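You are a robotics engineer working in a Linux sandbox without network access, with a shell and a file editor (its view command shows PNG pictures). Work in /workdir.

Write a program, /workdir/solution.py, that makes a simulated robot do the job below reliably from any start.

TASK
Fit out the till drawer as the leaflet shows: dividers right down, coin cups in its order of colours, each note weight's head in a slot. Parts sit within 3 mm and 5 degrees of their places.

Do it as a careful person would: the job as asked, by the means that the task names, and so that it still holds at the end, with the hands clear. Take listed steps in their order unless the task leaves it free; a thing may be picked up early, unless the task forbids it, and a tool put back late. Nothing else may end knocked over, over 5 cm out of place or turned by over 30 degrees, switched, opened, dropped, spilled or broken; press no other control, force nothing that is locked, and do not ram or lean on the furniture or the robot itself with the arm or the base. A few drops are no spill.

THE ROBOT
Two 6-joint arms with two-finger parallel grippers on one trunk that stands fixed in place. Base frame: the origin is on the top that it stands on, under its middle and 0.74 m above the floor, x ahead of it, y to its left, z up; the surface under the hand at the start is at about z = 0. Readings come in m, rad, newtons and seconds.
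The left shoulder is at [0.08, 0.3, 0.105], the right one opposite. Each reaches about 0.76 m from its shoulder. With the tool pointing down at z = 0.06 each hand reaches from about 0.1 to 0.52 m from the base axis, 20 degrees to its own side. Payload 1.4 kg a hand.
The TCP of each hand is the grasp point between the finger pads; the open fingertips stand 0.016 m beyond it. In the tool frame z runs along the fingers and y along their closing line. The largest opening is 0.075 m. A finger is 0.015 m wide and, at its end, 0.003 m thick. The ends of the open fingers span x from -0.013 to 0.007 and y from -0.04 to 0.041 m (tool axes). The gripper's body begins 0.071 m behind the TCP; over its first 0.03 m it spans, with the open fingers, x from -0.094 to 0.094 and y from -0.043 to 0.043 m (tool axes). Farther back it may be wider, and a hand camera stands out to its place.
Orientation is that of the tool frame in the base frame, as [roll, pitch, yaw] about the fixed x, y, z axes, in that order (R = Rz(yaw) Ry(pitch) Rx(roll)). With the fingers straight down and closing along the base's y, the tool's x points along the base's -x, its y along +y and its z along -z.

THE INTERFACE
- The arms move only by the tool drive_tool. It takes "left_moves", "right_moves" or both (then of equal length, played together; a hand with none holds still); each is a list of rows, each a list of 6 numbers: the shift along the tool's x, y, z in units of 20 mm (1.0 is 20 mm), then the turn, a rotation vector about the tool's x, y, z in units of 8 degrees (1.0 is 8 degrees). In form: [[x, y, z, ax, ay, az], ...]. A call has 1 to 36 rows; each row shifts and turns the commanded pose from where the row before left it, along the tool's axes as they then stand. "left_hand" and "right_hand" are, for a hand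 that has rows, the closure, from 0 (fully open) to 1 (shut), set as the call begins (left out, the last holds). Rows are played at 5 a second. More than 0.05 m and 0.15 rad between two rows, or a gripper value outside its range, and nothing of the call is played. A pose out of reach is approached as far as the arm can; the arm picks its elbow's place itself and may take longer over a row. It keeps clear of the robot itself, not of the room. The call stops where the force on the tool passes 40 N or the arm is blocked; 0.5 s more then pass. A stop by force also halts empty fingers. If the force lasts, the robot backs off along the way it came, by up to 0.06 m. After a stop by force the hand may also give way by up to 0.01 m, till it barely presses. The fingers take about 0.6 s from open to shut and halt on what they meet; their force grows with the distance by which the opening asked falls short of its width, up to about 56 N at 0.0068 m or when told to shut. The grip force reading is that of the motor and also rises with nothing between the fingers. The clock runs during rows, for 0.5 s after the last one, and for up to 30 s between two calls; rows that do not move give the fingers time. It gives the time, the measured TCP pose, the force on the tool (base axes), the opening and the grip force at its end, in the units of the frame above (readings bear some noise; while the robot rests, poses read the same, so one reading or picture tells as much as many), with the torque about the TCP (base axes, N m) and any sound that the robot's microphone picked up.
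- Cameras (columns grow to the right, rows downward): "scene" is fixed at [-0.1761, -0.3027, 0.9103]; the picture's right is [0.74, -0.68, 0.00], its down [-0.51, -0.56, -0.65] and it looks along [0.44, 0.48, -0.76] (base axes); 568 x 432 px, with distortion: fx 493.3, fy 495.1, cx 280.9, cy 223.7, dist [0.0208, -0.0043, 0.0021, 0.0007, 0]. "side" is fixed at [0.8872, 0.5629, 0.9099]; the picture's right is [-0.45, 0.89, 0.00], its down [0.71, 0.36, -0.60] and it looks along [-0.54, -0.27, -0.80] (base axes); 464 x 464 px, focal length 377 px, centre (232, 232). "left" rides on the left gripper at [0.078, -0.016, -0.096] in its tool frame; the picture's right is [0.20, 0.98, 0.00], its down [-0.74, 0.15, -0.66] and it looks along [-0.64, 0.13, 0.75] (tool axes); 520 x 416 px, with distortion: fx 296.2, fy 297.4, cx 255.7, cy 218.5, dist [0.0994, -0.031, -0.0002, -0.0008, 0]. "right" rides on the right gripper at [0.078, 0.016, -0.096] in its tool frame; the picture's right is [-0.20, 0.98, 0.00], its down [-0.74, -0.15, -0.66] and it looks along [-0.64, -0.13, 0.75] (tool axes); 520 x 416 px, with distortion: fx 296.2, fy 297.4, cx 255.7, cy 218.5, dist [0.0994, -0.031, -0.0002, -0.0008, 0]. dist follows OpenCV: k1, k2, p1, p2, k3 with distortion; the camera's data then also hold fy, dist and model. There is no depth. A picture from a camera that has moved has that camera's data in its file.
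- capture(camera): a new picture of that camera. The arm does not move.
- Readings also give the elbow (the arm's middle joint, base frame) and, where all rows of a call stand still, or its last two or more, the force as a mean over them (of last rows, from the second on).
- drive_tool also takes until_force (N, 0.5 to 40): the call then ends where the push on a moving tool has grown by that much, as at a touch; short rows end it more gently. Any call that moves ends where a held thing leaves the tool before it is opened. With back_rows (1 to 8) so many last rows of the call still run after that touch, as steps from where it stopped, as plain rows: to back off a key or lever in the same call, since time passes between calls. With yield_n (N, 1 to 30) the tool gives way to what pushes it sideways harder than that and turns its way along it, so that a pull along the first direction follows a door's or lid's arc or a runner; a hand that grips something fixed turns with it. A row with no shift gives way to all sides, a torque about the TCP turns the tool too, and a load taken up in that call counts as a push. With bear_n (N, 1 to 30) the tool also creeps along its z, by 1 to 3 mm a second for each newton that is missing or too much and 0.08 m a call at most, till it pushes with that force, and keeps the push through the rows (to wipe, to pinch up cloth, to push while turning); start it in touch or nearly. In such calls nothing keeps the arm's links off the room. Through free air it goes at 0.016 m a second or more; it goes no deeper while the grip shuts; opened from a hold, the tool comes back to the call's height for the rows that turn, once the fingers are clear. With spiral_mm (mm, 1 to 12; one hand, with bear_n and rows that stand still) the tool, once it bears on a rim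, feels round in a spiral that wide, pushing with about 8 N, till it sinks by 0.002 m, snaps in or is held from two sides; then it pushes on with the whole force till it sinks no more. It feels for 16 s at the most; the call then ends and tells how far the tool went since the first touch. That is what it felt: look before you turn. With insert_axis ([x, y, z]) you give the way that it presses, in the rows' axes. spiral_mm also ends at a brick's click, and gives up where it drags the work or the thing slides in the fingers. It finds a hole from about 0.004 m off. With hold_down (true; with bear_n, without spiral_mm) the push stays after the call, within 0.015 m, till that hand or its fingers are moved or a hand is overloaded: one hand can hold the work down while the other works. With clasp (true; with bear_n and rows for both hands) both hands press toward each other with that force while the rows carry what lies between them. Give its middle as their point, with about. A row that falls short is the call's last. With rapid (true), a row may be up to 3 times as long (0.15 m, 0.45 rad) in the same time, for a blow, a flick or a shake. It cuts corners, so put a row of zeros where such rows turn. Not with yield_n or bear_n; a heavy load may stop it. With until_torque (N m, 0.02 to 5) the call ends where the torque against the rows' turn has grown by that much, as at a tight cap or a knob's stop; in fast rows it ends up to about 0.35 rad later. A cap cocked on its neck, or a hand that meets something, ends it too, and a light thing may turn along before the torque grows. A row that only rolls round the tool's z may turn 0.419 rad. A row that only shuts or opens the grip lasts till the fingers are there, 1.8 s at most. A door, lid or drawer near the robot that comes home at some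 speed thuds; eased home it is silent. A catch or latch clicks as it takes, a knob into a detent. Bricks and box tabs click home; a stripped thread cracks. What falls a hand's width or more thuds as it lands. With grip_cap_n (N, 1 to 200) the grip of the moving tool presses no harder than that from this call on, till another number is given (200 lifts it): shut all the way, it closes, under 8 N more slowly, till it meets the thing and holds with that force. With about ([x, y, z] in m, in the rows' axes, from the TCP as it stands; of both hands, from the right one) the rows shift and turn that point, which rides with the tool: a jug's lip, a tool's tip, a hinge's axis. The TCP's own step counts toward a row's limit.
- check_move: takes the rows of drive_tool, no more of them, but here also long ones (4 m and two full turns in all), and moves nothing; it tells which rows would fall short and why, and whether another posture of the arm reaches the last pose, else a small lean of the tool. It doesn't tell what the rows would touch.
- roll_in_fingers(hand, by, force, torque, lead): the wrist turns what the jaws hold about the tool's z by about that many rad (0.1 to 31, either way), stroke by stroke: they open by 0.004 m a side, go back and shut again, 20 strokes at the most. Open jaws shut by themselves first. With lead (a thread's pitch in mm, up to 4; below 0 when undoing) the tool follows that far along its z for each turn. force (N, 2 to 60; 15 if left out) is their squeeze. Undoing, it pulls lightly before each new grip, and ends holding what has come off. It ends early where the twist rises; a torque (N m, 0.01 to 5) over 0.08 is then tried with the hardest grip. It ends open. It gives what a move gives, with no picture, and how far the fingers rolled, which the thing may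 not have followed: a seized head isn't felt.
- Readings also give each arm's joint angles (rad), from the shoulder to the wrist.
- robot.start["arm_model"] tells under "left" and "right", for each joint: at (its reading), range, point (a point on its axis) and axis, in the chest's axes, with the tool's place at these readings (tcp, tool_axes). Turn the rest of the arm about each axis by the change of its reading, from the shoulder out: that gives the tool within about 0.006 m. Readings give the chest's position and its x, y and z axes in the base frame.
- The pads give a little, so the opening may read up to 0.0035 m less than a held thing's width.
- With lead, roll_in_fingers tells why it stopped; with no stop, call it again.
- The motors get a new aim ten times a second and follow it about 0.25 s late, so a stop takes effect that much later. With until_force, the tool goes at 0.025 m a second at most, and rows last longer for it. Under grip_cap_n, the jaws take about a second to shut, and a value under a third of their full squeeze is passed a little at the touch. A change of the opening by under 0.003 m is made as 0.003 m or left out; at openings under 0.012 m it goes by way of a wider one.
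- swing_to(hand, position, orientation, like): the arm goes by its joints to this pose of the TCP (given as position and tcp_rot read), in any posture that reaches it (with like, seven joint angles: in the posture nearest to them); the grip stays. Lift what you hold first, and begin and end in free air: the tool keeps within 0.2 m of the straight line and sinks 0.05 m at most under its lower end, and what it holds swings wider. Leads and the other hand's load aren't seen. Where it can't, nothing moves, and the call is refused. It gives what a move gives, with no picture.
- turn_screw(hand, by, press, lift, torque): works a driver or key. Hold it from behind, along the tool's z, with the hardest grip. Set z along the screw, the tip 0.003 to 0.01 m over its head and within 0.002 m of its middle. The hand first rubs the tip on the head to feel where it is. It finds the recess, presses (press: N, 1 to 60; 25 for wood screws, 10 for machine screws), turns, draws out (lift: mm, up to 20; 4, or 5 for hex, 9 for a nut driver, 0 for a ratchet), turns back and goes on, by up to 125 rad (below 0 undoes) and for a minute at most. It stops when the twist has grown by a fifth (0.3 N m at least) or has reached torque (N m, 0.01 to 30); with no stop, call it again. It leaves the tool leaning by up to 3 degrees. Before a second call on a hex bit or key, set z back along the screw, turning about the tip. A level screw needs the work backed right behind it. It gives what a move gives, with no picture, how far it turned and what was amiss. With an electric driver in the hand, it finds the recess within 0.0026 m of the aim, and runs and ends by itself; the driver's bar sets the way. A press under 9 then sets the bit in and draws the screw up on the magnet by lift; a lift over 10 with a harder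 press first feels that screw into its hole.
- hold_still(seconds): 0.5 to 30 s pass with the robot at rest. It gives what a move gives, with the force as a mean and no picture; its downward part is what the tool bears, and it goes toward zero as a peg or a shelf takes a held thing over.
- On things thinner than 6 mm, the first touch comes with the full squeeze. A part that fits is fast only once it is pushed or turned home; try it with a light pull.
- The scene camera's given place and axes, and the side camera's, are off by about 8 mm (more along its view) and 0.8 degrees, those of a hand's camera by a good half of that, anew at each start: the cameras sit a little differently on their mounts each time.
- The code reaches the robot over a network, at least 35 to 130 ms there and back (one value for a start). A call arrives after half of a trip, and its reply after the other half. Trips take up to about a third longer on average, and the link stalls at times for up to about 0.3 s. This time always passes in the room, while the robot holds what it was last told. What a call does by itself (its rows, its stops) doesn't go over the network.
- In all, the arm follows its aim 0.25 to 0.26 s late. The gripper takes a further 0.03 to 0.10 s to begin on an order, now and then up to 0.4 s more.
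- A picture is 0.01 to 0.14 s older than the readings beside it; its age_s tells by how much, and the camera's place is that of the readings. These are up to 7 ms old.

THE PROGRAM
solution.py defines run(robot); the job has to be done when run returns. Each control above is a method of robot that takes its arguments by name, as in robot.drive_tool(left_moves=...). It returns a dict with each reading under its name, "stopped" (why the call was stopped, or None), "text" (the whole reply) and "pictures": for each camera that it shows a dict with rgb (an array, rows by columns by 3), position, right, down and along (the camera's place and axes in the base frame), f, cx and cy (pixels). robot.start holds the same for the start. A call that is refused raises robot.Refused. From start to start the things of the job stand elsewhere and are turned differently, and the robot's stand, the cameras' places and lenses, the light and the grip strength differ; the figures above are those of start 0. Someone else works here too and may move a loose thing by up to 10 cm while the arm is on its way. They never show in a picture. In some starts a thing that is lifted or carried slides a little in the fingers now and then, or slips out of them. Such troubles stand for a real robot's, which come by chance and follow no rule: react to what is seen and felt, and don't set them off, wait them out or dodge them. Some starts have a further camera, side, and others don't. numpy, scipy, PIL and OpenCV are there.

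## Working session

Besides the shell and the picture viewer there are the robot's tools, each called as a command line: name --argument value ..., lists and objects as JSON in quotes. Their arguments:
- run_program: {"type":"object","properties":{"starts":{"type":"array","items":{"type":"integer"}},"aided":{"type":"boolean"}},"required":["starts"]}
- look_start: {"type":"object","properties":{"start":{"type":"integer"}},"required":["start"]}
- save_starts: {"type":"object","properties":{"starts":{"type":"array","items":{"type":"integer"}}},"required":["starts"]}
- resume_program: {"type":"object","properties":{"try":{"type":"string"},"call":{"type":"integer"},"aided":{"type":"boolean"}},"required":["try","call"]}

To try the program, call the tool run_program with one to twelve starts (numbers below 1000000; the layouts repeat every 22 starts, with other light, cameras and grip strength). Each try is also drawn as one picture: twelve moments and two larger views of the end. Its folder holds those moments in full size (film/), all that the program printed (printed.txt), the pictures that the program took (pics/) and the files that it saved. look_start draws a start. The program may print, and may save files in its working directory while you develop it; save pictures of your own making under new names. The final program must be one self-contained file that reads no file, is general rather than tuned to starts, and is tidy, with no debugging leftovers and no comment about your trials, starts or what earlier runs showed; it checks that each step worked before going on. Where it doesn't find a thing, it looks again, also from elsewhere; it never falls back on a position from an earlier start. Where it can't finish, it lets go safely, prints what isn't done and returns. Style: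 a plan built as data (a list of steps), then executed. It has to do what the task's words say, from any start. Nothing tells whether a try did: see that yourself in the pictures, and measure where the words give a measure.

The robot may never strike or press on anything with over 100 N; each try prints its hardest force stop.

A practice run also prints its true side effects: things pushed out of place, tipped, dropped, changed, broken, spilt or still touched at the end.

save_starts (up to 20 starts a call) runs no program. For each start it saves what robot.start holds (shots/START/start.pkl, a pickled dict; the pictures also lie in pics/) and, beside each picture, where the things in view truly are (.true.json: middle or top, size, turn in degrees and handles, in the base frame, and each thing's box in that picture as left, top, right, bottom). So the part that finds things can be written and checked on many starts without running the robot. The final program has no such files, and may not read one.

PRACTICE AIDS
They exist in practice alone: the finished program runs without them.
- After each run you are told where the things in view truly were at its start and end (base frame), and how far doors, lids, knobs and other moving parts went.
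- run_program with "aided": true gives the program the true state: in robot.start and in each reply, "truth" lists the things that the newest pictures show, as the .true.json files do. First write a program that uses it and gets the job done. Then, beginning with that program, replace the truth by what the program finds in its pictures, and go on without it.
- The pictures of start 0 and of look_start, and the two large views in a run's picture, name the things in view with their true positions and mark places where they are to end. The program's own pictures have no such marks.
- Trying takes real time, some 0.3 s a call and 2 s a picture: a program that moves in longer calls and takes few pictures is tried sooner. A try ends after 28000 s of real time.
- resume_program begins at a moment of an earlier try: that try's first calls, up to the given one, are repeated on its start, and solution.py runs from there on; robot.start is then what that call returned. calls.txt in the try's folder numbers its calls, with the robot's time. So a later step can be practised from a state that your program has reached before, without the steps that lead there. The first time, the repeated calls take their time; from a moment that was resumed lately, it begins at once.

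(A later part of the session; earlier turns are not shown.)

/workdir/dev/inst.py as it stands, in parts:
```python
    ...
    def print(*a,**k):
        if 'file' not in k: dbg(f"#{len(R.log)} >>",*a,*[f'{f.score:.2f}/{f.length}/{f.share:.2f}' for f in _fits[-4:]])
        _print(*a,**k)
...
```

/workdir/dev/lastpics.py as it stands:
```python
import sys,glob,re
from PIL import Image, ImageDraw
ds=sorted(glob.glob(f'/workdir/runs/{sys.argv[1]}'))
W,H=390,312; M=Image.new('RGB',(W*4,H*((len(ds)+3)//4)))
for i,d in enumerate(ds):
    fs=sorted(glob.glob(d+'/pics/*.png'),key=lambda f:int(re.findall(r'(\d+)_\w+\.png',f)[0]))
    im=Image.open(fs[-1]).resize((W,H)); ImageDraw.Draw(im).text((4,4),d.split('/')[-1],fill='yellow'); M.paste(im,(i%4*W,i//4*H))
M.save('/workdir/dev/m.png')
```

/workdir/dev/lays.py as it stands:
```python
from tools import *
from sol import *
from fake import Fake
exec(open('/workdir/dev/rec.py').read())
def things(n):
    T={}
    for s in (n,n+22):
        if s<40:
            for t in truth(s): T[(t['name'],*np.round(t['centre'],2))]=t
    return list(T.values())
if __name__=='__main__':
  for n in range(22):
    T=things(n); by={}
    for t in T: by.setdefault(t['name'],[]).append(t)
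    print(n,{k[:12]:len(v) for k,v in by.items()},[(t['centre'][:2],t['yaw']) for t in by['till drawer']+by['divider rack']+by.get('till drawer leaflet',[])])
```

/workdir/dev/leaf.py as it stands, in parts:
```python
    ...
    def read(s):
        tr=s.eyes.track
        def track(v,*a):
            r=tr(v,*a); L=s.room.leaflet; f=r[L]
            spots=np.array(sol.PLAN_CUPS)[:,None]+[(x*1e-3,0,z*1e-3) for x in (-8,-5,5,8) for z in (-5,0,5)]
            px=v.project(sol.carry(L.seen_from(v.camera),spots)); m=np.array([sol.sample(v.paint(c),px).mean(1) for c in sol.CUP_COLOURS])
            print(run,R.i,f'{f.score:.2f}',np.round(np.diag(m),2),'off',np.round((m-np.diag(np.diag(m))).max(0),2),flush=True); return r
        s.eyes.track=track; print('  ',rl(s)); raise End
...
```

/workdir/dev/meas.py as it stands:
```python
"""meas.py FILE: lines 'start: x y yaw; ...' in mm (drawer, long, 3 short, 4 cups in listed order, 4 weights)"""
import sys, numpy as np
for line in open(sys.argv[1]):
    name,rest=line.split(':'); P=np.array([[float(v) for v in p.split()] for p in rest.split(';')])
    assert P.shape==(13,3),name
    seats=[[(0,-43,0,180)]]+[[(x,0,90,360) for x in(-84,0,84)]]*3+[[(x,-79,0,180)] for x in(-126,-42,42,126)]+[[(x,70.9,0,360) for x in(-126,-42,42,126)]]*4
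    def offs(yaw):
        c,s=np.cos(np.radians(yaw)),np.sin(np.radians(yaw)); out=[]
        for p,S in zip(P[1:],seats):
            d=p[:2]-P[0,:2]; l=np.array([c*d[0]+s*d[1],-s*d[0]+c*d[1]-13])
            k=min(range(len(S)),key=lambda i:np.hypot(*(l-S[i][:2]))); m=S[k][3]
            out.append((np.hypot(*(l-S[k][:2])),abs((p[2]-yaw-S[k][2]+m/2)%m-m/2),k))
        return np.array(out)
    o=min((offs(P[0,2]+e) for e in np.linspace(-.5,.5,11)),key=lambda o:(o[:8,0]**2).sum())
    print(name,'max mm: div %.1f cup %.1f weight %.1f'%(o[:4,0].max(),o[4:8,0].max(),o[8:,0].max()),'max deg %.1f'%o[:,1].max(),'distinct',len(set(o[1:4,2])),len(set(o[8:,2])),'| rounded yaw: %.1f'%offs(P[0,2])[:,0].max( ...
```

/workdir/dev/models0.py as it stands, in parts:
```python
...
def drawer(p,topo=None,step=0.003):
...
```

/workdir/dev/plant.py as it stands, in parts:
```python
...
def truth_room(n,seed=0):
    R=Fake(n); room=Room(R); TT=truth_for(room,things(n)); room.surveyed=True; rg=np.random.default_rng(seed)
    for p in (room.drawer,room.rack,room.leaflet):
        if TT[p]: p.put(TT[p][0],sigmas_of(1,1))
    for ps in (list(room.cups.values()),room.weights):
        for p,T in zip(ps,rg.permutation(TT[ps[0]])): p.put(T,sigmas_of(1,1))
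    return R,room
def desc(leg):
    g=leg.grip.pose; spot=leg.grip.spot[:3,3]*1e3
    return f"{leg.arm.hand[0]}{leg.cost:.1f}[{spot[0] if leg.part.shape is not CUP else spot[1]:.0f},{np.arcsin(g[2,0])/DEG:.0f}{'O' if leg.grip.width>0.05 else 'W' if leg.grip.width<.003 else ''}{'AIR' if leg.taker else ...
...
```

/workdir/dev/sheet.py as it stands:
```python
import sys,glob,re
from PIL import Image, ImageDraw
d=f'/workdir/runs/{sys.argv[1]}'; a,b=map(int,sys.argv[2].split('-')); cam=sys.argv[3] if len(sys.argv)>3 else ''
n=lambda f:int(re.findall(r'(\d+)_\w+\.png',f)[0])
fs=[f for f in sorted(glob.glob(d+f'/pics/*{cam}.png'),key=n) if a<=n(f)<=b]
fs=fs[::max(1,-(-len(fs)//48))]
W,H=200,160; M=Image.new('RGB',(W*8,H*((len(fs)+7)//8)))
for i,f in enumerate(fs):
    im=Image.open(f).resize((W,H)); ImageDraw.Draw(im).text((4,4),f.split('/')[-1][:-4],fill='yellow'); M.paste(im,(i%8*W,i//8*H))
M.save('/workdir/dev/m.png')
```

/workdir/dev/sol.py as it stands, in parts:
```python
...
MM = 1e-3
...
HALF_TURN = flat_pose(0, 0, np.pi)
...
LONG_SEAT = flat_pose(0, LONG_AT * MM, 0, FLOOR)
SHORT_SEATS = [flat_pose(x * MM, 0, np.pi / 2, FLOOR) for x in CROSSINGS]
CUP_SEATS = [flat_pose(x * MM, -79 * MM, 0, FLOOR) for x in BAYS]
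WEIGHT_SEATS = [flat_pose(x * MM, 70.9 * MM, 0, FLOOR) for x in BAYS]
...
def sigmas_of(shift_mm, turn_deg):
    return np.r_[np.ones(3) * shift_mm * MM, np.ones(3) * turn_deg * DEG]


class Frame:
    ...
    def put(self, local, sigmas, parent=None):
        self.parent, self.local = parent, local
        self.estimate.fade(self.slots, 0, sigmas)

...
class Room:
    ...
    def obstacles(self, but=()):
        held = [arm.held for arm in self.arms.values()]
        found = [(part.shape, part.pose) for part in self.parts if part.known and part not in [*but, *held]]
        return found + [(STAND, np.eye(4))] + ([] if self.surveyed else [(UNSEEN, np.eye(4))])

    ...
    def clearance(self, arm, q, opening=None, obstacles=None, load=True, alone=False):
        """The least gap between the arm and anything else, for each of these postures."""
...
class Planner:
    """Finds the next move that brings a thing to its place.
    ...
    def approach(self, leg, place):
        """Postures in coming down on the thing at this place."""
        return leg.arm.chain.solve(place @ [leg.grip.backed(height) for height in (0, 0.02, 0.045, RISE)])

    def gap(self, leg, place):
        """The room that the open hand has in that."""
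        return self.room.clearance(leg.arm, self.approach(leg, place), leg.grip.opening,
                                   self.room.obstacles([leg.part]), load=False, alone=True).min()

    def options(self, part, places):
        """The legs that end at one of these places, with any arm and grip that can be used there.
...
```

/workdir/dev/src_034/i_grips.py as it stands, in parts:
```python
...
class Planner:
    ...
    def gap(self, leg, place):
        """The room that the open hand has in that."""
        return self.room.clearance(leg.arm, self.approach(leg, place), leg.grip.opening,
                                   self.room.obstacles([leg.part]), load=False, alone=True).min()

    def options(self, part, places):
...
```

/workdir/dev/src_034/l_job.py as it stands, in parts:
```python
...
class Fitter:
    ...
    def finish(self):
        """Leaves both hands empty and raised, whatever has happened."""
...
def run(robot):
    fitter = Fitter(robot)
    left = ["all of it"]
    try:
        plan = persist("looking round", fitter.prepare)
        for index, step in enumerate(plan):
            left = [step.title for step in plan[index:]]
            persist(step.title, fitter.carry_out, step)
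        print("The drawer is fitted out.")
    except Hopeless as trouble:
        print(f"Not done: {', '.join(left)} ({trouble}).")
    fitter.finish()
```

View /workdir/dev/m.png

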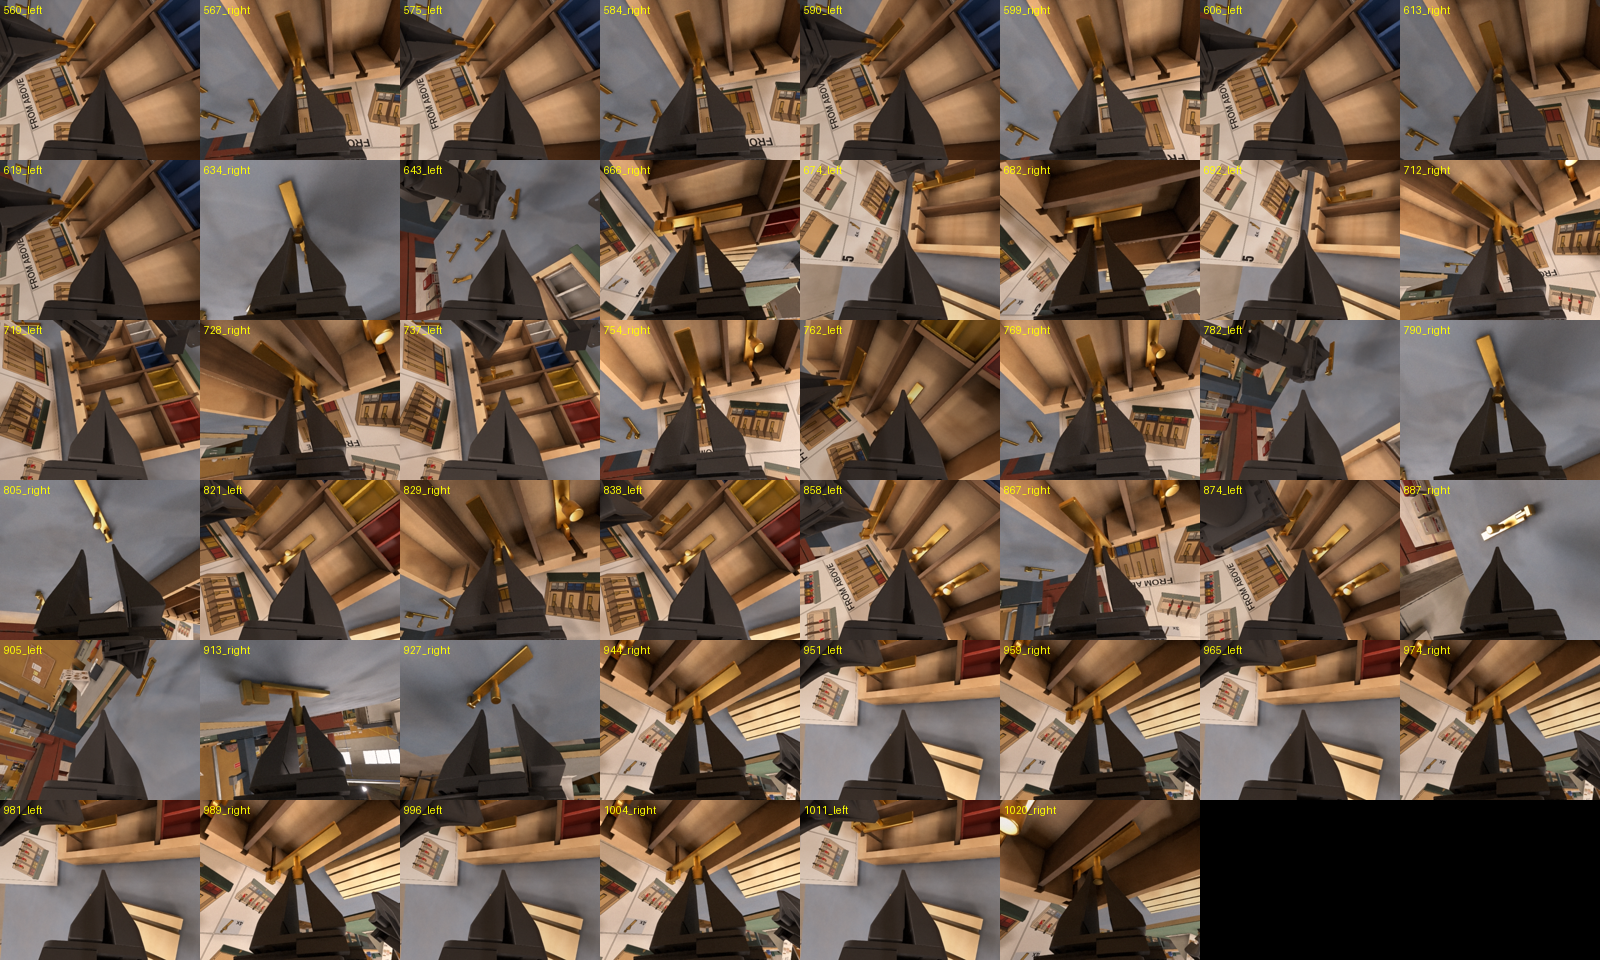

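```bash
cd /workdir/dev && export OMP_NUM_THREADS=1 OPENBLAS_NUM_THREADS=1 && cat > strad.py <<'EOF'
from plant import *
for n in (1,2):
    R,room=truth_room(n); P=Planner(room); D=room.drawer.pose
    for p,s in zip(room.dividers,[LONG_SEAT]+SHORT_SEATS): p.put(D@s,sigmas_of(1,1))
    cups=list(room.cups.values())
    for i in (0,2,3): cups[i].put(D@CUP_SEATS[i],sigmas_of(1,1))
    for part,goals in ((cups[1],[D@CUP_SEATS[1],D@CUP_SEATS[1]@HALF_TURN]),(room.weights[0],[D@WEIGHT_SEATS[0]]),(room.weights[0],[D@WEIGHT_SEATS[3]])):
        legs=P.options(part,goals); bad=[]
        for l in legs:
            shut=room.clearance(l.arm,P.approach(l,l.place)[:2],l.grip.width-MM,room.obstacles([part]),load=False,alone=True).min()
            if shut<-1e-3: bad.append((desc(l),round(P.gap(l,l.place)*1e3,1),round(shut*1e3,1)))
        print(n,part.name,len(legs),len(bad),[(a,float(b),float(c)) for a,b,c in bad[:5]])
EOF
python strad.py
```

```text
1 yellow cup 8 2 [('l10.9[31,-24W]', 0.5, -8.7), ('l10.9[-31,-24W]', 0.5, -8.7)]
1 note weight 66 0 []
1 note weight 69 0 []
2 yellow cup 282 4 [('r10.4[31,-24W]', 0.5, -8.7), ('r10.4[-31,-24W]', 0.5, -8.7), ('l10.5[31,-24W]', 0.5, -8.7), ('l10.5[-31,-24W]', 0.5, -8.7)]
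2 note weight 73 0 []
2 note weight 72 0 []
```

```bash
cd /workdir && export OMP_NUM_THREADS=1 OPENBLAS_NUM_THREADS=1 && python - <<'EOF'
import re
def sub(f,a,b):
    s=open(f).read(); assert s.count(a)==1,(f,a); open(f,'w').write(s.replace(a,b))
sub('src/i_grips.py','''        """The room that the open hand has in that."""
        return self.room.clearance(leg.arm, self.approach(leg, place), leg.grip.opening,
                                   self.room.obstacles([leg.part]), load=False, alone=True).min()
''','''        """The room that the open hand has in that, and the shut one at the end of it."""
        postures, obstacles = self.approach(leg, place), self.room.obstacles([leg.part])
        return min(self.room.clearance(leg.arm, some, opening, obstacles, load=False, alone=True).min()
                   for some, opening in ((postures, leg.grip.opening), (postures[:1], leg.grip.width)))
''')
sub('src/l_job.py','''    except Hopeless as trouble:
        print(f"Not done: {', '.join(left)} ({trouble}).")
    fitter.finish()''','''    except (Hopeless, robot.Refused, np.linalg.LinAlgError) as trouble:
        print(f"Not done: {', '.join(left)} ({trouble}).")
    finally:
        fitter.finish()''')
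EOF
./build.sh; cd dev; python strad.py; (python plant.py 0 0 > p0.txt 2>&1 &) ; timeout 560 python plant.py 1 0 > p1.txt 2>&1; sleep 5; cat p0.txt p1.txt | awk '{printf "%s %s fail=%d relays=%d\n",$1,$2,gsub(/FAIL/,""),gsub(/>/,"")}' | sort -n | paste - - - -
```

```text
1 yellow cup 6 0 []
1 note weight 66 0 []
1 note weight 69 0 []
2 yellow cup 278 0 []
2 note weight 73 0 []
2 note weight 72 0 []
0 57s fail=0 relays=3	1 50s fail=0 relays=4	2 26s fail=0 relays=2	3 65s fail=0 relays=5
4 74s fail=0 relays=4	5 39s fail=0 relays=3	6 60s fail=0 relays=3	7 55s fail=0 relays=3
8 22s fail=0 relays=1	9 60s fail=0 relays=4	10 30s fail=0 relays=1	11 26s fail=0 relays=0
12 42s fail=0 relays=2	13 43s fail=0 relays=3	14 41s fail=0 relays=3	15 36s fail=0 relays=2
16 50s fail=0 relays=2	17 36s fail=0 relays=2	18 59s fail=0 relays=4	19 53s fail=0 relays=3
21 42s fail=0 relays=3			
```

```bash
cd /workdir && sleep 30; tail -1 dev/p0.txt | cut -c1-250; pgrep -f plant.py; awk 'length>120' solution.py | wc -l; diff solution.py dev/solution_035.py
```

```text
20 65s l2.0[-22,16] | l4.4[-75,-8] l6.9[0,-16]>l1.3[0,-0] l6.9[0,-16]>l1.4[0,-0] | l0.9[0,-16] l1.1[0,-16] l1.9[-5,-24] r5.0[0,-16]>l0.9[0,-16] | l2.8[0,-32] r3.7[0,-32] r6.6[0,-32]>l0.9[0,-8] l7.2[0,-40]>l1.1[0,-8] | 
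0
1736,1739c1736,1738
<         """The room that the open hand has in that, and the shut one at the end of it."""
<         postures, obstacles = self.approach(leg, place), self.room.obstacles([leg.part])
<         return min(self.room.clearance(leg.arm, some, opening, obstacles, load=False, alone=True).min()
<                    for some, opening in ((postures, leg.grip.opening), (postures[:1], leg.grip.width)))
---
>         """The room that the open hand has in that."""
>         return self.room.clearance(leg.arm, self.approach(leg, place), leg.grip.opening,
>                                    self.room.obstacles([leg.part]), load=False, alone=True).min()
2347c2346
<     except (Hopeless, robot.Refused, np.linalg.LinAlgError) as trouble:
---
>     except Hopeless as trouble:
2349,2350c2348
<     finally:
<         fitter.finish()
---
>     fitter.finish()
```

run_program --starts '[300,301,302,303,304,305,306,307,308,309,310,311]' --aided false

```text
start 300: the program ran to its end; ended at 1467 s after 675 calls; force stops 0; side effects: none; picture: runs/037_start300/film.png
truly, at the start (base frame, m): till drawer middle [0.287, 0.158, 0.033], turned -87.0 degrees; long divider middle [0.348, 0.566, 0.029], turned -13.0 degrees; short divider middle [0.337, 0.517, 0.029], turned -13.0 degrees; short divider middle [0.325, 0.468, 0.029], turned -13.0 degrees; short divider middle [0.313, 0.42, 0.029], turned -13.0 degrees; coin cup middle [0.296, -0.256, 0.019], turned 109.0 degrees; coin cup middle [0.053, -0.136, 0.019], turned -57.0 degrees; coin cup middle [0.174, -0.227, 0.019], turned 84.0 degrees; coin cup middle [0.291, -0.129, 0.019], turned -12.0 degrees; note weight middle [0.447, -0.091, 0.021], turned -91.0 degrees; note weight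 middle [0.473, -0.145, 0.021], turned -98.0 degrees; note weight middle [0.476, -0.2, 0.021], turned -91.0 degrees; note weight middle [0.438, -0.292, 0.021], turned -138.0 degrees; divider rack middle [0.331, 0.493, 0.009], turned -103.0 degrees
truly, at the end (base frame, m): till drawer middle [0.287, 0.158, 0.033], turned -87.0 degrees; long divider middle [0.258, 0.156, 0.031], turned -87.0 degrees; short divider middle [0.305, 0.074, 0.031], turned 3.0 degrees; short divider middle [0.3, 0.158, 0.031], turned 3.0 degrees; short divider middle [0.296, 0.242, 0.031], turned 3.0 degrees; coin cup middle [0.215, 0.279, 0.027], turned 93.0 degrees; coin cup middle [0.22, 0.197, 0.027], turned 93.0 degrees; coin cup middle [0.224, 0.112, 0.027], turned 93.0 degrees; coin cup middle [0.228, 0.028, 0.027], turned -87.0 degrees; note weight middle [0.369, 0.205, 0.029], turned -87.0 degrees; note weight middle [0.364, 0.288, 0.029], turned -87.0 degrees; note weight middle [0.374, 0.122, 0.029], turned -88.0 degrees; note weight middle [0.378, 0.037, 0.029], turned -88.0 degrees; divider rack middle [0.331, 0.493, 0.009], turned -103.0 degrees
the coin cups: the red cup slipped out of the left hand; trying again
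The drawer is fitted out.

start 301: the program ran to its end; ended at 2210 s after 1154 calls; force stops 0; side effects: none; picture: runs/037_start301/film.png
truly, at the start (base frame, m): till drawer middle [0.315, -0.141, 0.033], turned -88.0 degrees; long divider middle [0.34, 0.278, 0.029], turned 19.0 degrees; short divider middle [0.357, 0.231, 0.029], turned 19.0 degrees; short divider middle [0.373, 0.184, 0.029], turned 19.0 degrees; short divider middle [0.39, 0.137, 0.029], turned 19.0 degrees; coin cup middle [0.3, -0.553, 0.019], turned -68.0 degrees; coin cup middle [0.127, -0.456, 0.019], turned 122.0 degrees; coin cup middle [0.079, -0.592, 0.019], turned 135.0 degrees; coin cup middle [0.242, -0.438, 0.019], turned -93.0 degrees; note weight middle [0.445, -0.39, 0.021], turned -90.0 degrees; note weight middle [0.388, -0.479, 0.021], turned -17.0 degrees; note weight middle [0.604, -0.418, 0.021], turned 81.0 degrees; note weight middle [0.548, -0.537, 0.021], turned 34.0 degrees; divider rack middle [0.365, 0.208, 0.009], turned -71.0 degrees
truly, at the end (base frame, m): till drawer middle [0.315, -0.141, 0.033], turned -88.0 degrees; long divider middle [0.285, -0.141, 0.031], turned -88.0 degrees; short divider middle [0.326, -0.056, 0.031], turned 2.0 degrees; short divider middle [0.331, -0.224, 0.031], turned 2.0 degrees; short divider middle [0.328, -0.14, 0.031], turned 2.0 degrees; coin cup middle [0.246, -0.016, 0.027], turned -88.0 degrees; coin cup middle [0.247, -0.1, 0.027], turned -88.0 degrees; coin cup middle [0.25, -0.185, 0.027], turned -88.0 degrees; coin cup middle [0.254, -0.267, 0.027], turned -88.0 degrees; note weight middle [0.398, -0.096, 0.029], turned -89.0 degrees; note weight middle [0.403, -0.264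, 0.029], turned -88.0 degrees; note weight middle [0.396, -0.012, 0.029], turned -89.0 degrees; note weight middle [0.401, -0.181, 0.029], turned -87.0 degrees; divider rack middle [0.365, 0.208, 0.009], turned -71.0 degrees
the note weights: the note weight cannot be fitted with this grip; trying again
the note weights: the note weight did not go in; trying again
the note weights: the note weight did not go in; trying again
the note weights: the note weight cannot be fitted with this grip; trying again
The drawer is fitted out.

start 302: the program ran to its end; ended at 1510 s after 683 calls; force stops 0; side effects: none; picture: runs/037_start302/film.png
truly, at the start (base frame, m): till drawer middle [0.33, 0.299, 0.033], turned -2.0 degrees; long divider middle [0.291, 0.656, 0.029], turned 8.0 degrees; short divider middle [0.298, 0.607, 0.029], turned 8.0 degrees; short divider middle [0.305, 0.557, 0.029], turned 8.0 degrees; short divider middle [0.312, 0.508, 0.029], turned 8.0 degrees; coin cup middle [0.359, -0.122, 0.019], turned 27.0 degrees; coin cup middle [0.222, 0.023, 0.019], turned 87.0 degrees; coin cup middle [0.165, -0.102, 0.019], turned 24.0 degrees; coin cup middle [0.36, 0.087, 0.019], turned -99.0 degrees; note weight middle [0.527, 0.064, 0.021], turned -92.0 degrees; note weight middle [0.518, 0.014, 0.021], turned -80.0 degrees; note weight middle [0.524, -0.046, 0.021], turned -86.0 degrees; note weight middle [0.479, -0.146, 0.021], turned 86.0 degrees; till drawer leaflet middle [0.649, 0.303, 0.133], turned -89.0 degrees; divider rack middle [0.301, 0.582, 0.009], turned -82.0 degrees
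truly, at the end (base frame, m): till drawer middle [0.33, 0.299, 0.033], turned -1.0 degrees; long divider middle [0.329, 0.269, 0.031], turned -1.0 degrees; short divider middle [0.414, 0.31, 0.031], turned 88.0 degrees; short divider middle [0.246, 0.314, 0.031], turned 89.0 degrees; short divider middle [0.33, 0.312, 0.031], turned 89.0 degrees; coin cup middle [0.202, 0.237, 0.027], turned -1.0 degrees; coin cup middle [0.285, 0.234, 0.027], turned -2.0 degrees; coin cup middle [0.369, 0.232, 0.027], turned -1.0 degrees; coin cup middle [0.453, 0.229, 0.027], turned 178.0 degrees; note weight middle [0.291, 0.384, 0.029], turned -1.0 degrees; note weight middle [0.375, 0.382, 0.029], turned 0.0 degrees; note weight middle [0.206, 0.386, 0.029], turned -2.0 degrees; note weight middle [0.458, 0.38, 0.029], turned -1.0 degrees; divider rack middle [0.301, 0.582, 0.009], turned -82.0 degrees
The drawer is fitted out.

start 303: the program ran to its end; ended at 1583 s after 726 calls; force stops 0; side effects: none; picture: runs/037_start303/film.png
truly, at the start (base frame, m): till drawer middle [0.31, 0.303, 0.033], turned -91.0 degrees; long divider middle [0.332, 0.723, 0.029], turned 20.0 degrees; short divider middle [0.349, 0.676, 0.029], turned 20.0 degrees; short divider middle [0.366, 0.629, 0.029], turned 20.0 degrees; short divider middle [0.383, 0.582, 0.029], turned 20.0 degrees; coin cup middle [0.479, -0.216, 0.019], turned 176.0 degrees; coin cup middle [0.206, 0.036, 0.019], turned 24.0 degrees; coin cup middle [0.187, -0.092, 0.019], turned 137.0 degrees; coin cup middle [0.326, 0.049, 0.019], turned -88.0 degrees; note weight middle [0.484, 0.058, 0.021], turned -80.0 degrees; note weight middle [0.476, 0.0, 0.021], turned -90.0 degrees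; note weight middle [0.405, -0.058, 0.021], turned -77.0 degrees; note weight middle [0.559, -0.062, 0.021], turned 60.0 degrees; till drawer leaflet middle [0.661, 0.3, 0.133], turned -92.0 degrees; divider rack middle [0.357, 0.652, 0.009], turned -70.0 degrees
truly, at the end (base frame, m): till drawer middle [0.31, 0.303, 0.033], turned -91.0 degrees; long divider middle [0.281, 0.304, 0.031], turned 89.0 degrees; short divider middle [0.324, 0.387, 0.031], turned -1.0 degrees; short divider middle [0.322, 0.219, 0.031], turned -1.0 degrees; short divider middle [0.323, 0.303, 0.031], turned -1.0 degrees; coin cup middle [0.245, 0.431, 0.027], turned -91.0 degrees; coin cup middle [0.245, 0.345, 0.027], turned 89.0 degrees; coin cup middle [0.243, 0.261, 0.027], turned 89.0 degrees; coin cup middle [0.242, 0.178, 0.027], turned -91.0 degrees; note weight middle [0.393, 0.177, 0.029], turned -91.0 degrees; note weight middle [0.395, 0.345, 0.029], turned -91.0 degrees; note weight middle [0.394, 0.26, 0.029], turned -90.0 degrees; note weight middle [0.396, 0.428, 0.029], turned -91.0 degrees; divider rack middle [0.358, 0.651, 0.009], turned -70.0 degrees
the coin cups: the red cup slipped out of the left hand; trying again
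the coin cups: the drawer is not seen; trying again
The drawer is fitted out.

start 304: the program ran to its end; ended at 1572 s after 769 calls; force stops 0; side effects: none; picture: runs/037_start304/film.png
truly, at the start (base frame, m): till drawer middle [0.304, 0.131, 0.033], turned -88.0 degrees; long divider middle [0.339, 0.565, 0.029], turned -21.0 degrees; short divider middle [0.321, 0.518, 0.029], turned -21.0 degrees; short divider middle [0.303, 0.471, 0.029], turned -21.0 degrees; short divider middle [0.286, 0.424, 0.029], turned -21.0 degrees; coin cup middle [0.354, -0.349, 0.019], turned -115.0 degrees; coin cup middle [0.09, -0.079, 0.019], turned -102.0 degrees; coin cup middle [0.279, -0.24, 0.019], turned 88.0 degrees; coin cup middle [0.287, -0.127, 0.019], turned -97.0 degrees; note weight middle [0.537, -0.057, 0.021], turned 121.0 degrees; note weight middle [0.524, -0.161, 0.021], turned 81.0 degrees; note weight middle [0.611, -0.237, 0.021], turned -118.0 degrees; note weight middle [0.448, -0.269, 0.021], turned -5.0 degrees; divider rack middle [0.312, 0.495, 0.009], turned -111.0 degrees; till drawer leaflet middle [0.595, 0.229, 0.133], turned -95.0 degrees
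truly, at the end (base frame, m): till drawer middle [0.304, 0.131, 0.033], turned -88.0 degrees; long divider middle [0.274, 0.13, 0.031], turned -88.0 degrees; short divider middle [0.32, 0.048, 0.031], turned 2.0 degrees; short divider middle [0.317, 0.131, 0.031], turned 2.0 degrees; short divider middle [0.314, 0.215, 0.031], turned 2.0 degrees; coin cup middle [0.233, 0.255, 0.027], turned -88.0 degrees; coin cup middle [0.236, 0.17, 0.027], turned 92.0 degrees; coin cup middle [0.24, 0.086, 0.027], turned 92.0 degrees; coin cup middle [0.243, 0.002, 0.027], turned -88.0 degrees; note weight middle [0.386, 0.177, 0.029], turned -88.0 degrees; note weight middle [0.384, 0.26, 0.029], turned -89.0 degrees; note weight middle [0.389, 0.093, 0.029], turned -89.0 degrees; note weight middle [0.393, 0.008, 0.029], turned -87.0 degrees; divider rack middle [0.312, 0.494, 0.009], turned -111.0 degrees; till drawer leaflet middle [0.595, 0.229, 0.133], turned -95.0 degrees
The drawer is fitted out.

start 305: the program ran to its end; ended at 1501 s after 708 calls; force stops 0; side effects: none; picture: runs/037_start305/film.png
truly, at the start (base frame, m): till drawer middle [0.288, 0.116, 0.033], turned -90.0 degrees; long divider middle [0.391, 0.518, 0.029], turned -1.0 degrees; short divider middle [0.39, 0.468, 0.029], turned -1.0 degrees; short divider middle [0.39, 0.418, 0.029], turned -1.0 degrees; short divider middle [0.389, 0.368, 0.029], turned -1.0 degrees; coin cup middle [0.3, -0.284, 0.019], turned -97.0 degrees; coin cup middle [0.181, -0.196, 0.019], turned -112.0 degrees; coin cup middle [0.224, -0.39, 0.019], turned 93.0 degrees; coin cup middle [0.303, -0.183, 0.019], turned -91.0 degrees; note weight middle [0.453, -0.143, 0.021],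 turned 78.0 degrees; note weight middle [0.455, -0.187, 0.021], turned -88.0 degrees; note weight middle [0.504, -0.279, 0.021], turned 31.0 degrees; note weight middle [0.382, -0.298, 0.021], turned -4.0 degrees; divider rack middle [0.39, 0.443, 0.009], turned -91.0 degrees; till drawer leaflet middle [0.603, 0.128, 0.133], turned -90.0 degrees
truly, at the end (base frame, m): till drawer middle [0.288, 0.116, 0.033], turned -90.0 degrees; long divider middle [0.258, 0.116, 0.031], turned -90.0 degrees; short divider middle [0.302, 0.032, 0.031], turned 0.0 degrees; short divider middle [0.301, 0.116, 0.031], turned 0.0 degrees; short divider middle [0.3, 0.199, 0.031], turned 0.0 degrees; coin cup middle [0.221, 0.241, 0.027], turned -90.0 degrees; coin cup middle [0.222, 0.157, 0.027], turned -90.0 degrees; coin cup middle [0.221, 0.074, 0.027], turned 90.0 degrees; coin cup middle [0.222, -0.011, 0.027], turned -90.0 degrees; note weight middle [0.372, 0.157, 0.029], turned -90.0 degrees; note weight middle [0.372, -0.01, 0.029], turned -90.0 degrees; note weight middle [0.372, 0.242, 0.029], turned -90.0 degrees; note weight middle [0.372, 0.073, 0.029], turned -90.0 degrees; divider rack middle [0.39, 0.442, 0.009], turned -91.0 degrees
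the coin cups: the blue cup is not where it was; trying again
The drawer is fitted out.

start 306: the program ran to its end; ended at 1806 s after 834 calls; force stops 0; side effects: none; picture: runs/037_start306/film.png
truly, at the start (base frame, m): till drawer middle [0.32, 0.315, 0.033], turned 89.0 degrees; long divider middle [0.262, 0.709, 0.029], turned 5.0 degrees; short divider middle [0.267, 0.66, 0.029], turned 5.0 degrees; short divider middle [0.272, 0.61, 0.029], turned 5.0 degrees; short divider middle [0.276, 0.56, 0.029], turned 5.0 degrees; coin cup middle [0.38, -0.085, 0.019], turned -37.0 degrees; coin cup middle [0.148, 0.028, 0.019], turned 49.0 degrees; coin cup middle [0.214, -0.166, 0.019], turned 145.0 degrees; coin cup middle [0.317, 0.038, 0.019], turned -62.0 degrees; note weight middle [0.598, 0.113, 0.021], turned -87.0 degrees; note weight middle [0.536, 0.048, 0.021], turned 89.0 degrees; note weight middle [0.571, -0.081, 0.021], turned -158.0 degrees; note weight middle [0.51, -0.19, 0.021], turned -90.0 degrees; till drawer leaflet middle [0.619, 0.395, 0.133], turned -94.0 degrees; divider rack middle [0.269, 0.635, 0.009], turned -85.0 degrees
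truly, at the end (base frame, m): till drawer middle [0.32, 0.315, 0.033], turned 89.0 degrees; long divider middle [0.349, 0.315, 0.031], turned 89.0 degrees; short divider middle [0.307, 0.316, 0.031], turned 179.0 degrees; short divider middle [0.308, 0.399, 0.031], turned 179.0 degrees; short divider middle [0.305, 0.232, 0.031], turned 179.0 degrees; coin cup middle [0.383, 0.187, 0.027], turned 88.0 degrees; coin cup middle [0.384, 0.271, 0.027], turned 89.0 degrees; coin cup middle [0.386, 0.356, 0.027], turned -91.0 degrees; coin cup middle [0.388, 0.439, 0.027], turned -91.0 degrees; note weight middle [0.234, 0.275, 0.029], turned 89.0 degrees; note weight middle [0.235, 0.359, 0.029], turned 89.0 degrees; note weight middle [0.237, 0.442, 0.029], turned 88.0 degrees; note weight middle [0.233, 0.192, 0.029], turned 89.0 degrees; divider rack middle [0.269, 0.635, 0.009], turned -85.0 degrees; till drawer leaflet middle [0.619, 0.395, 0.133], turned -94.0 degrees
the coin cups: the red cup is not where it was; trying again
The drawer is fitted out.

start 307: the program ran to its end; ended at 1410 s after 672 calls; force stops 0; side effects: none; picture: runs/037_start307/film.png
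truly, at the start (base frame, m): till drawer middle [0.297, 0.246, 0.033], turned -83.0 degrees; long divider middle [0.397, 0.671, 0.029], turned 9.0 degrees; short divider middle [0.405, 0.621, 0.029], turned 9.0 degrees; short divider middle [0.413, 0.572, 0.029], turned 9.0 degrees; short divider middle [0.42, 0.522, 0.029], turned 9.0 degrees; coin cup middle [0.405, -0.197, 0.019], turned -70.0 degrees; coin cup middle [0.151, -0.032, 0.019], turned -63.0 degrees; coin cup middle [0.277, -0.192, 0.019], turned -162.0 degrees; coin cup middle [0.262, -0.058, 0.019], turned -109.0 degrees; note weight middle [0.472, -0.002, 0.021], turned -82.0 degrees; note weight middle [0.473, -0.06, 0.021], turned -96.0 degrees; note weight middle [0.445, -0.1, 0.021], turned -90.0 degrees; note weight middle [0.613, -0.039, 0.021], turned 91.0 degrees; divider rack middle [0.409, 0.597, 0.009], turned -81.0 degrees
truly, at the end (base frame, m): till drawer middle [0.297, 0.246, 0.033], turned -83.0 degrees; long divider middle [0.267, 0.242, 0.031], turned -83.0 degrees; short divider middle [0.299, 0.331, 0.031], turned 7.0 degrees; short divider middle [0.321, 0.165, 0.031], turned 7.0 degrees; short divider middle [0.31, 0.248, 0.031], turned 7.0 degrees; coin cup middle [0.216, 0.363, 0.027], turned -82.0 degrees; coin cup middle [0.227, 0.279, 0.027], turned -83.0 degrees; coin cup middle [0.237, 0.197, 0.027], turned -83.0 degrees; coin cup middle [0.247, 0.114, 0.027], turned -83.0 degrees; note weight middle [0.386, 0.215, 0.029], turned -82.0 degrees; note weight middle [0.375, 0.298, 0.029], turned -82.0 degrees; note weight middle [0.397, 0.131, 0.029], turned -82.0 degrees; note weight middle [0.364, 0.383, 0.029], turned -82.0 degrees; divider rack middle [0.409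, 0.598, 0.009], turned -81.0 degrees; till drawer leaflet middle [0.595, 0.25, 0.133], turned -87.0 degrees
the coin cups: the red cup slipped out of the left hand; trying again
The drawer is fitted out.

start 308: the program ran to its end; ended at 1502 s after 657 calls; force stops 0; side effects: none; picture: runs/037_start308/film.png
truly, at the start (base frame, m): till drawer middle [0.343, 0.311, 0.033], turned -95.0 degrees; long divider middle [0.321, 0.736, 0.029], turned 9.0 degrees; short divider middle [0.329, 0.687, 0.029], turned 9.0 degrees; short divider middle [0.336, 0.637, 0.029], turned 9.0 degrees; short divider middle [0.344, 0.588, 0.029], turned 9.0 degrees; coin cup middle [0.337, -0.126, 0.019], turned 120.0 degrees; coin cup middle [0.177, -0.001, 0.019], turned -17.0 degrees; coin cup middle [0.186, -0.118, 0.019], turned -144.0 degrees; coin cup middle [0.311, 0.048, 0.019], turned 8.0 degrees; note weight middle [0.556, 0.067, 0.021], turned -103.0 degrees; note weight middle [0.462, 0.019, 0.021], turned -89.0 degrees; note weight middle [0.551, -0.062, 0.021], turned 110.0 degrees; note weight middle [0.498, -0.171, 0.021], turned -53.0 degrees; till drawer leaflet middle [0.685, 0.342, 0.133], turned -90.0 degrees; divider rack middle [0.332, 0.662, 0.009], turned -81.0 degrees
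truly, at the end (base frame, m): till drawer middle [0.343, 0.311, 0.033], turned -95.0 degrees; long divider middle [0.313, 0.314, 0.031], turned 85.0 degrees; short divider middle [0.364, 0.394, 0.031], turned -5.0 degrees; short divider middle [0.348, 0.226, 0.031], turned -5.0 degrees; short divider middle [0.356, 0.31, 0.031], turned -5.0 degrees; coin cup middle [0.288, 0.444, 0.027], turned -95.0 degrees; coin cup middle [0.282, 0.359, 0.027], turned 85.0 degrees; coin cup middle [0.273, 0.276, 0.027], turned -95.0 degrees; coin cup middle [0.265, 0.192, 0.027], turned 85.0 degrees; note weight middle [0.431, 0.346, 0.029], turned -96.0 degrees; note weight middle [0.423, 0.262, 0.029], turned -95.0 degrees; note weight middle [0.438, 0.429, 0.029], turned -96.0 degrees; note weight middle [0.415, 0.177, 0.029], turned -94.0 degrees; divider rack middle [0.332, 0.661, 0.009], turned -81.0 degrees
The drawer is fitted out.

start 309: the program ran to its end; ended at 1636 s after 770 calls; force stops 0; side effects: none; picture: runs/037_start309/film.png
truly, at the start (base frame, m): till drawer middle [0.29, 0.308, 0.033], turned -88.0 degrees; long divider middle [0.395, 0.706, 0.029], turned 11.0 degrees; short divider middle [0.404, 0.657, 0.029], turned 11.0 degrees; short divider middle [0.414, 0.607, 0.029], turned 11.0 degrees; short divider middle [0.423, 0.558, 0.029], turned 11.0 degrees; coin cup middle [0.396, -0.077, 0.019], turned 171.0 degrees; coin cup middle [0.173, 0.043, 0.019], turned 117.0 degrees; coin cup middle [0.158, -0.121, 0.019], turned -32.0 degrees; coin cup middle [0.361, 0.057, 0.019], turned -95.0 degrees; note weight middle [0.475, 0.159, 0.021], turned -8.0 degrees; note weight middle [0.47, 0.017, 0.021], turned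 -90.0 degrees; note weight middle [0.625, -0.03, 0.021], turned -107.0 degrees; note weight middle [0.464, -0.175, 0.021], turned 101.0 degrees; till drawer leaflet middle [0.633, 0.259, 0.133], turned -93.0 degrees; divider rack middle [0.409, 0.632, 0.009], turned -79.0 degrees
truly, at the end (base frame, m): till drawer middle [0.29, 0.308, 0.033], turned -88.0 degrees; long divider middle [0.26, 0.307, 0.031], turned 92.0 degrees; short divider middle [0.303, 0.308, 0.031], turned 2.0 degrees; short divider middle [0.305, 0.224, 0.031], turned 2.0 degrees; short divider middle [0.3, 0.392, 0.031], turned 2.0 degrees; coin cup middle [0.22, 0.431, 0.027], turned -88.0 degrees; coin cup middle [0.222, 0.348, 0.027], turned 92.0 degrees; coin cup middle [0.225, 0.264, 0.027], turned -88.0 degrees; coin cup middle [0.227, 0.18, 0.027], turned -88.0 degrees; note weight middle [0.378, 0.184, 0.029], turned -88.0 degrees; note weight middle [0.375, 0.269, 0.029], turned -88.0 degrees; note weight middle [0.37, 0.436, 0.029], turned -89.0 degrees; note weight middle [0.373, 0.352, 0.029], turned -89.0 degrees; divider rack middle [0.409, 0.632, 0.009], turned -79.0 degrees; till drawer leaflet middle [0.633, 0.259, 0.133], turned -93.0 degrees
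The drawer is fitted out.

start 310: the program ran to its end; ended at 1413 s after 639 calls; force stops 0; side effects: none; picture: runs/037_start310/film.png
truly, at the start (base frame, m): till drawer middle [0.308, -0.141, 0.033], turned -93.0 degrees; long divider middle [0.363, 0.283, 0.029], turned -12.0 degrees; short divider middle [0.353, 0.234, 0.029], turned -12.0 degrees; short divider middle [0.343, 0.185, 0.029], turned -12.0 degrees; short divider middle [0.333, 0.136, 0.029], turned -12.0 degrees; coin cup middle [0.32, -0.635, 0.019], turned -118.0 degrees; coin cup middle [0.263, -0.511, 0.019], turned 94.0 degrees; coin cup middle [0.047, -0.479, 0.019], turned -178.0 degrees; coin cup middle [0.249, -0.401, 0.019], turned -168.0 degrees; note weight middle [0.429, -0.417, 0.021], turned -87.0 degrees; note weight middle [0.567, -0.472, 0.021], turned -109.0 degrees; note weight middle [0.398, -0.54, 0.021], turned 91.0 degrees; note weight middle [0.581, -0.621, 0.021], turned 103.0 degrees; divider rack middle [0.348, 0.209, 0.009], turned -102.0 degrees
truly, at the end (base frame, m): till drawer middle [0.308, -0.141, 0.033], turned -93.0 degrees; long divider middle [0.278, -0.14, 0.031], turned -93.0 degrees; short divider middle [0.324, -0.058, 0.031], turned -3.0 degrees; short divider middle [0.316, -0.226, 0.031], turned -3.0 degrees; short divider middle [0.321, -0.142, 0.031], turned -3.0 degrees; coin cup middle [0.248, -0.012, 0.027], turned -93.0 degrees; coin cup middle [0.243, -0.097, 0.027], turned 87.0 degrees; coin cup middle [0.24, -0.181, 0.027], turned -92.0 degrees; coin cup middle [0.235, -0.263, 0.027], turned -93.0 degrees; note weight middle [0.386, -0.271, 0.029], turned -92.0 degrees; note weight middle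 [0.39, -0.186, 0.029], turned -93.0 degrees; note weight middle [0.394, -0.103, 0.029], turned -93.0 degrees; note weight middle [0.398, -0.019, 0.029], turned -93.0 degrees; divider rack middle [0.348, 0.209, 0.009], turned -102.0 degrees
The drawer is fitted out.

start 311: the program ran to its end; ended at 1511 s after 721 calls; force stops 0; side effects: none; picture: runs/037_start311/film.png
truly, at the start (base frame, m): till drawer middle [0.319, 0.142, 0.033], turned -94.0 degrees; long divider middle [0.354, 0.585, 0.029], turned -23.0 degrees; short divider middle [0.335, 0.538, 0.029], turned -23.0 degrees; short divider middle [0.316, 0.492, 0.029], turned -23.0 degrees; short divider middle [0.296, 0.446, 0.029], turned -23.0 degrees; coin cup middle [0.286, -0.215, 0.019], turned 94.0 degrees; coin cup middle [0.107, -0.129, 0.019], turned -84.0 degrees; coin cup middle [0.185, -0.328, 0.019], turned 25.0 degrees; coin cup middle [0.315, -0.116, 0.019], turned -84.0 degrees; note weight middle [0.448, -0.086, 0.021], turned -86.0 degrees; note weight middle [0.629, -0.064, 0.021], turned -86.0 degrees; note weight middle [0.391, -0.234, 0.021], turned 69.0 degrees; note weight middle [0.614, -0.184, 0.021], turned 55.0 degrees; divider rack middle [0.325, 0.515, 0.009], turned -113.0 degrees
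truly, at the end (base frame, m): till drawer middle [0.319, 0.142, 0.033], turned -94.0 degrees; long divider middle [0.289, 0.144, 0.031], turned -94.0 degrees; short divider middle [0.326, 0.057, 0.031], turned -4.0 degrees; short divider middle [0.332, 0.141, 0.031], turned -4.0 degrees; short divider middle [0.337, 0.225, 0.031], turned -4.0 degrees; coin cup middle [0.261, 0.272, 0.027], turned 86.0 degrees; coin cup middle [0.256, 0.189, 0.027], turned -94.0 degrees; coin cup middle [0.249, 0.104, 0.027], turned 86.0 degrees; coin cup middle [0.244, 0.02, 0.027], turned -94.0 degrees; note weight middle [0.394, 0.011, 0.029], turned -95.0 degrees; note weight middle [0.4, 0.094, 0.029], turned -94.0 degrees; note weight middle [0.411, 0.261, 0.029], turned -94.0 degrees; note weight middle [0.406, 0.179, 0.029], turned -96.0 degrees; divider rack middle [0.326, 0.516, 0.009], turned -113.0 degrees
The drawer is fitted out.
```

```bash
cd /workdir && cmp solution.py runs/037_start311/solution.py && echo "solution.py is the file that was run" && cp solution.py dev/solution_037.py && rm -rf dev/src_037 && cp -r src dev/src_037 && cat > dev/e037.txt <<'EOF'
300: 287 158 -87;258 156 -87;305 74 3;300 158 3;296 242 3;215 279 93;220 197 93;224 112 93;228 28 -87;369 205 -87;364 288 -87;374 122 -88;378 37 -88
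301: 315 -141 -88;285 -141 -88;326 -56 2;331 -224 2;328 -140 2;246 -16 -88;247 -100 -88;250 -185 -88;254 -267 -88;398 -96 -89;403 -264 -88;396 -12 -89;401 -181 -87
302: 330 299 -1;329 269 -1;414 310 88;246 314 89;330 312 89;202 237 -1;285 234 -2;369 232 -1;453 229 178;291 384 -1;375 382 0;206 386 -2;458 380 -1
303: 310 303 -91;281 304 89;324 387 -1;322 219 -1;323 303 -1;245 431 -91;245 345 89;243 261 89;242 178 -91;393 177 -91;395 345 -91;394 260 -90;396 428 -91
304: 304 131 -88;274 130 -88;320 48 2;317 131 2;314 215 2;233 255 -88;236 170 92;240 86 92;243 2 -88;386 177 -88;384 260 -89;389 93 -89;393 8 -87
305: 288 116 -90;258 116 -90;302 32 0;301 116 0;300 199 0;221 241 -90;222 157 -90;221 74 90;222 -11 -90;372 157 -90;372 -10 -90;372 242 -90;372 73 -90
306: 320 315 89;349 315 89;307 316 179;308 399 179;305 232 179;383 187 88;384 271 89;386 356 -91;388 439 -91;234 275 89;235 359 89;237 442 88;233 192 89
307: 297 246 -83;267 242 -83;299 331 7;321 165 7;310 248 7;216 363 -82;227 279 -83;237 197 -83;247 114 -83;386 215 -82;375 298 -82;397 131 -82;364 383 -82
308: 343 311 -95;313 314 85;364 394 -5;348 226 -5;356 310 -5;288 444 -95;282 359 85;273 276 -95;265 192 85;431 346 -96;423 262 -95;438 429 -96;415 177 -94
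309: 290 308 -88;260 307 92;303 308 2;305 224 2;300 392 2;220 431 -88;222 348 92;225 264 -88;227 180 -88;378 184 -88;375 269 -88;370 436 -89;373 352 -89
310: 308 -141 -93;278 -140 -93;324 -58 -3;316 -226 -3;321 -142 -3;248 -12 -93;243 -97 87;240 -181 -92;235 -263 -93;386 -271 -92;390 -186 -93;394 -103 -93;398 -19 -93
311: 319 142 -94;289 144 -94;326 57 -4;332 141 -4;337 225 -4;261 272 86;256 189 -94;249 104 86;244 20 -94;394 11 -95;400 94 -94;411 261 -94;406 179 -96
EOF
python dev/meas.py dev/e037.txt; python dev/lastpics.py '037_*'; cp dev/m.png dev/m_ends.png; python dev/sheet.py 037_start301 560-1240
```

```text
solution.py is the file that was run
300 max mm: div 1.0 cup 1.4 weight 1.7 max deg 1.1 distinct 3 4 | rounded yaw: 1.9
301 max mm: div 0.9 cup 2.3 weight 1.0 max deg 1.4 distinct 3 4 | rounded yaw: 2.3
302 max mm: div 0.4 cup 1.4 weight 0.8 max deg 1.5 distinct 3 4 | rounded yaw: 2.6
303 max mm: div 1.2 cup 1.3 weight 1.2 max deg 0.7 distinct 3 4 | rounded yaw: 2.0
304 max mm: div 0.6 cup 0.8 weight 1.3 max deg 1.3 distinct 3 4 | rounded yaw: 1.2
305 max mm: div 1.2 cup 1.4 weight 1.6 max deg 0.4 distinct 3 4 | rounded yaw: 1.4
306 max mm: div 1.2 cup 1.3 weight 2.0 max deg 0.8 distinct 3 4 | rounded yaw: 1.9
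307 max mm: div 1.0 cup 1.2 weight 1.7 max deg 0.9 distinct 3 4 | rounded yaw: 1.9
308 max mm: div 0.6 cup 1.9 weight 1.3 max deg 1.5 distinct 3 4 | rounded yaw: 1.7
309 max mm: div 0.6 cup 1.0 weight 0.7 max deg 0.7 distinct 3 4 | rounded yaw: 1.5
310 max mm: div 1.1 cup 1.5 weight 0.9 max deg 0.7 distinct 3 4 | rounded yaw: 1.9
311 max mm: div 0.5 cup 1.4 weight 1.2 max deg 2.2 distinct 3 4 | rounded yaw: 1.4
```

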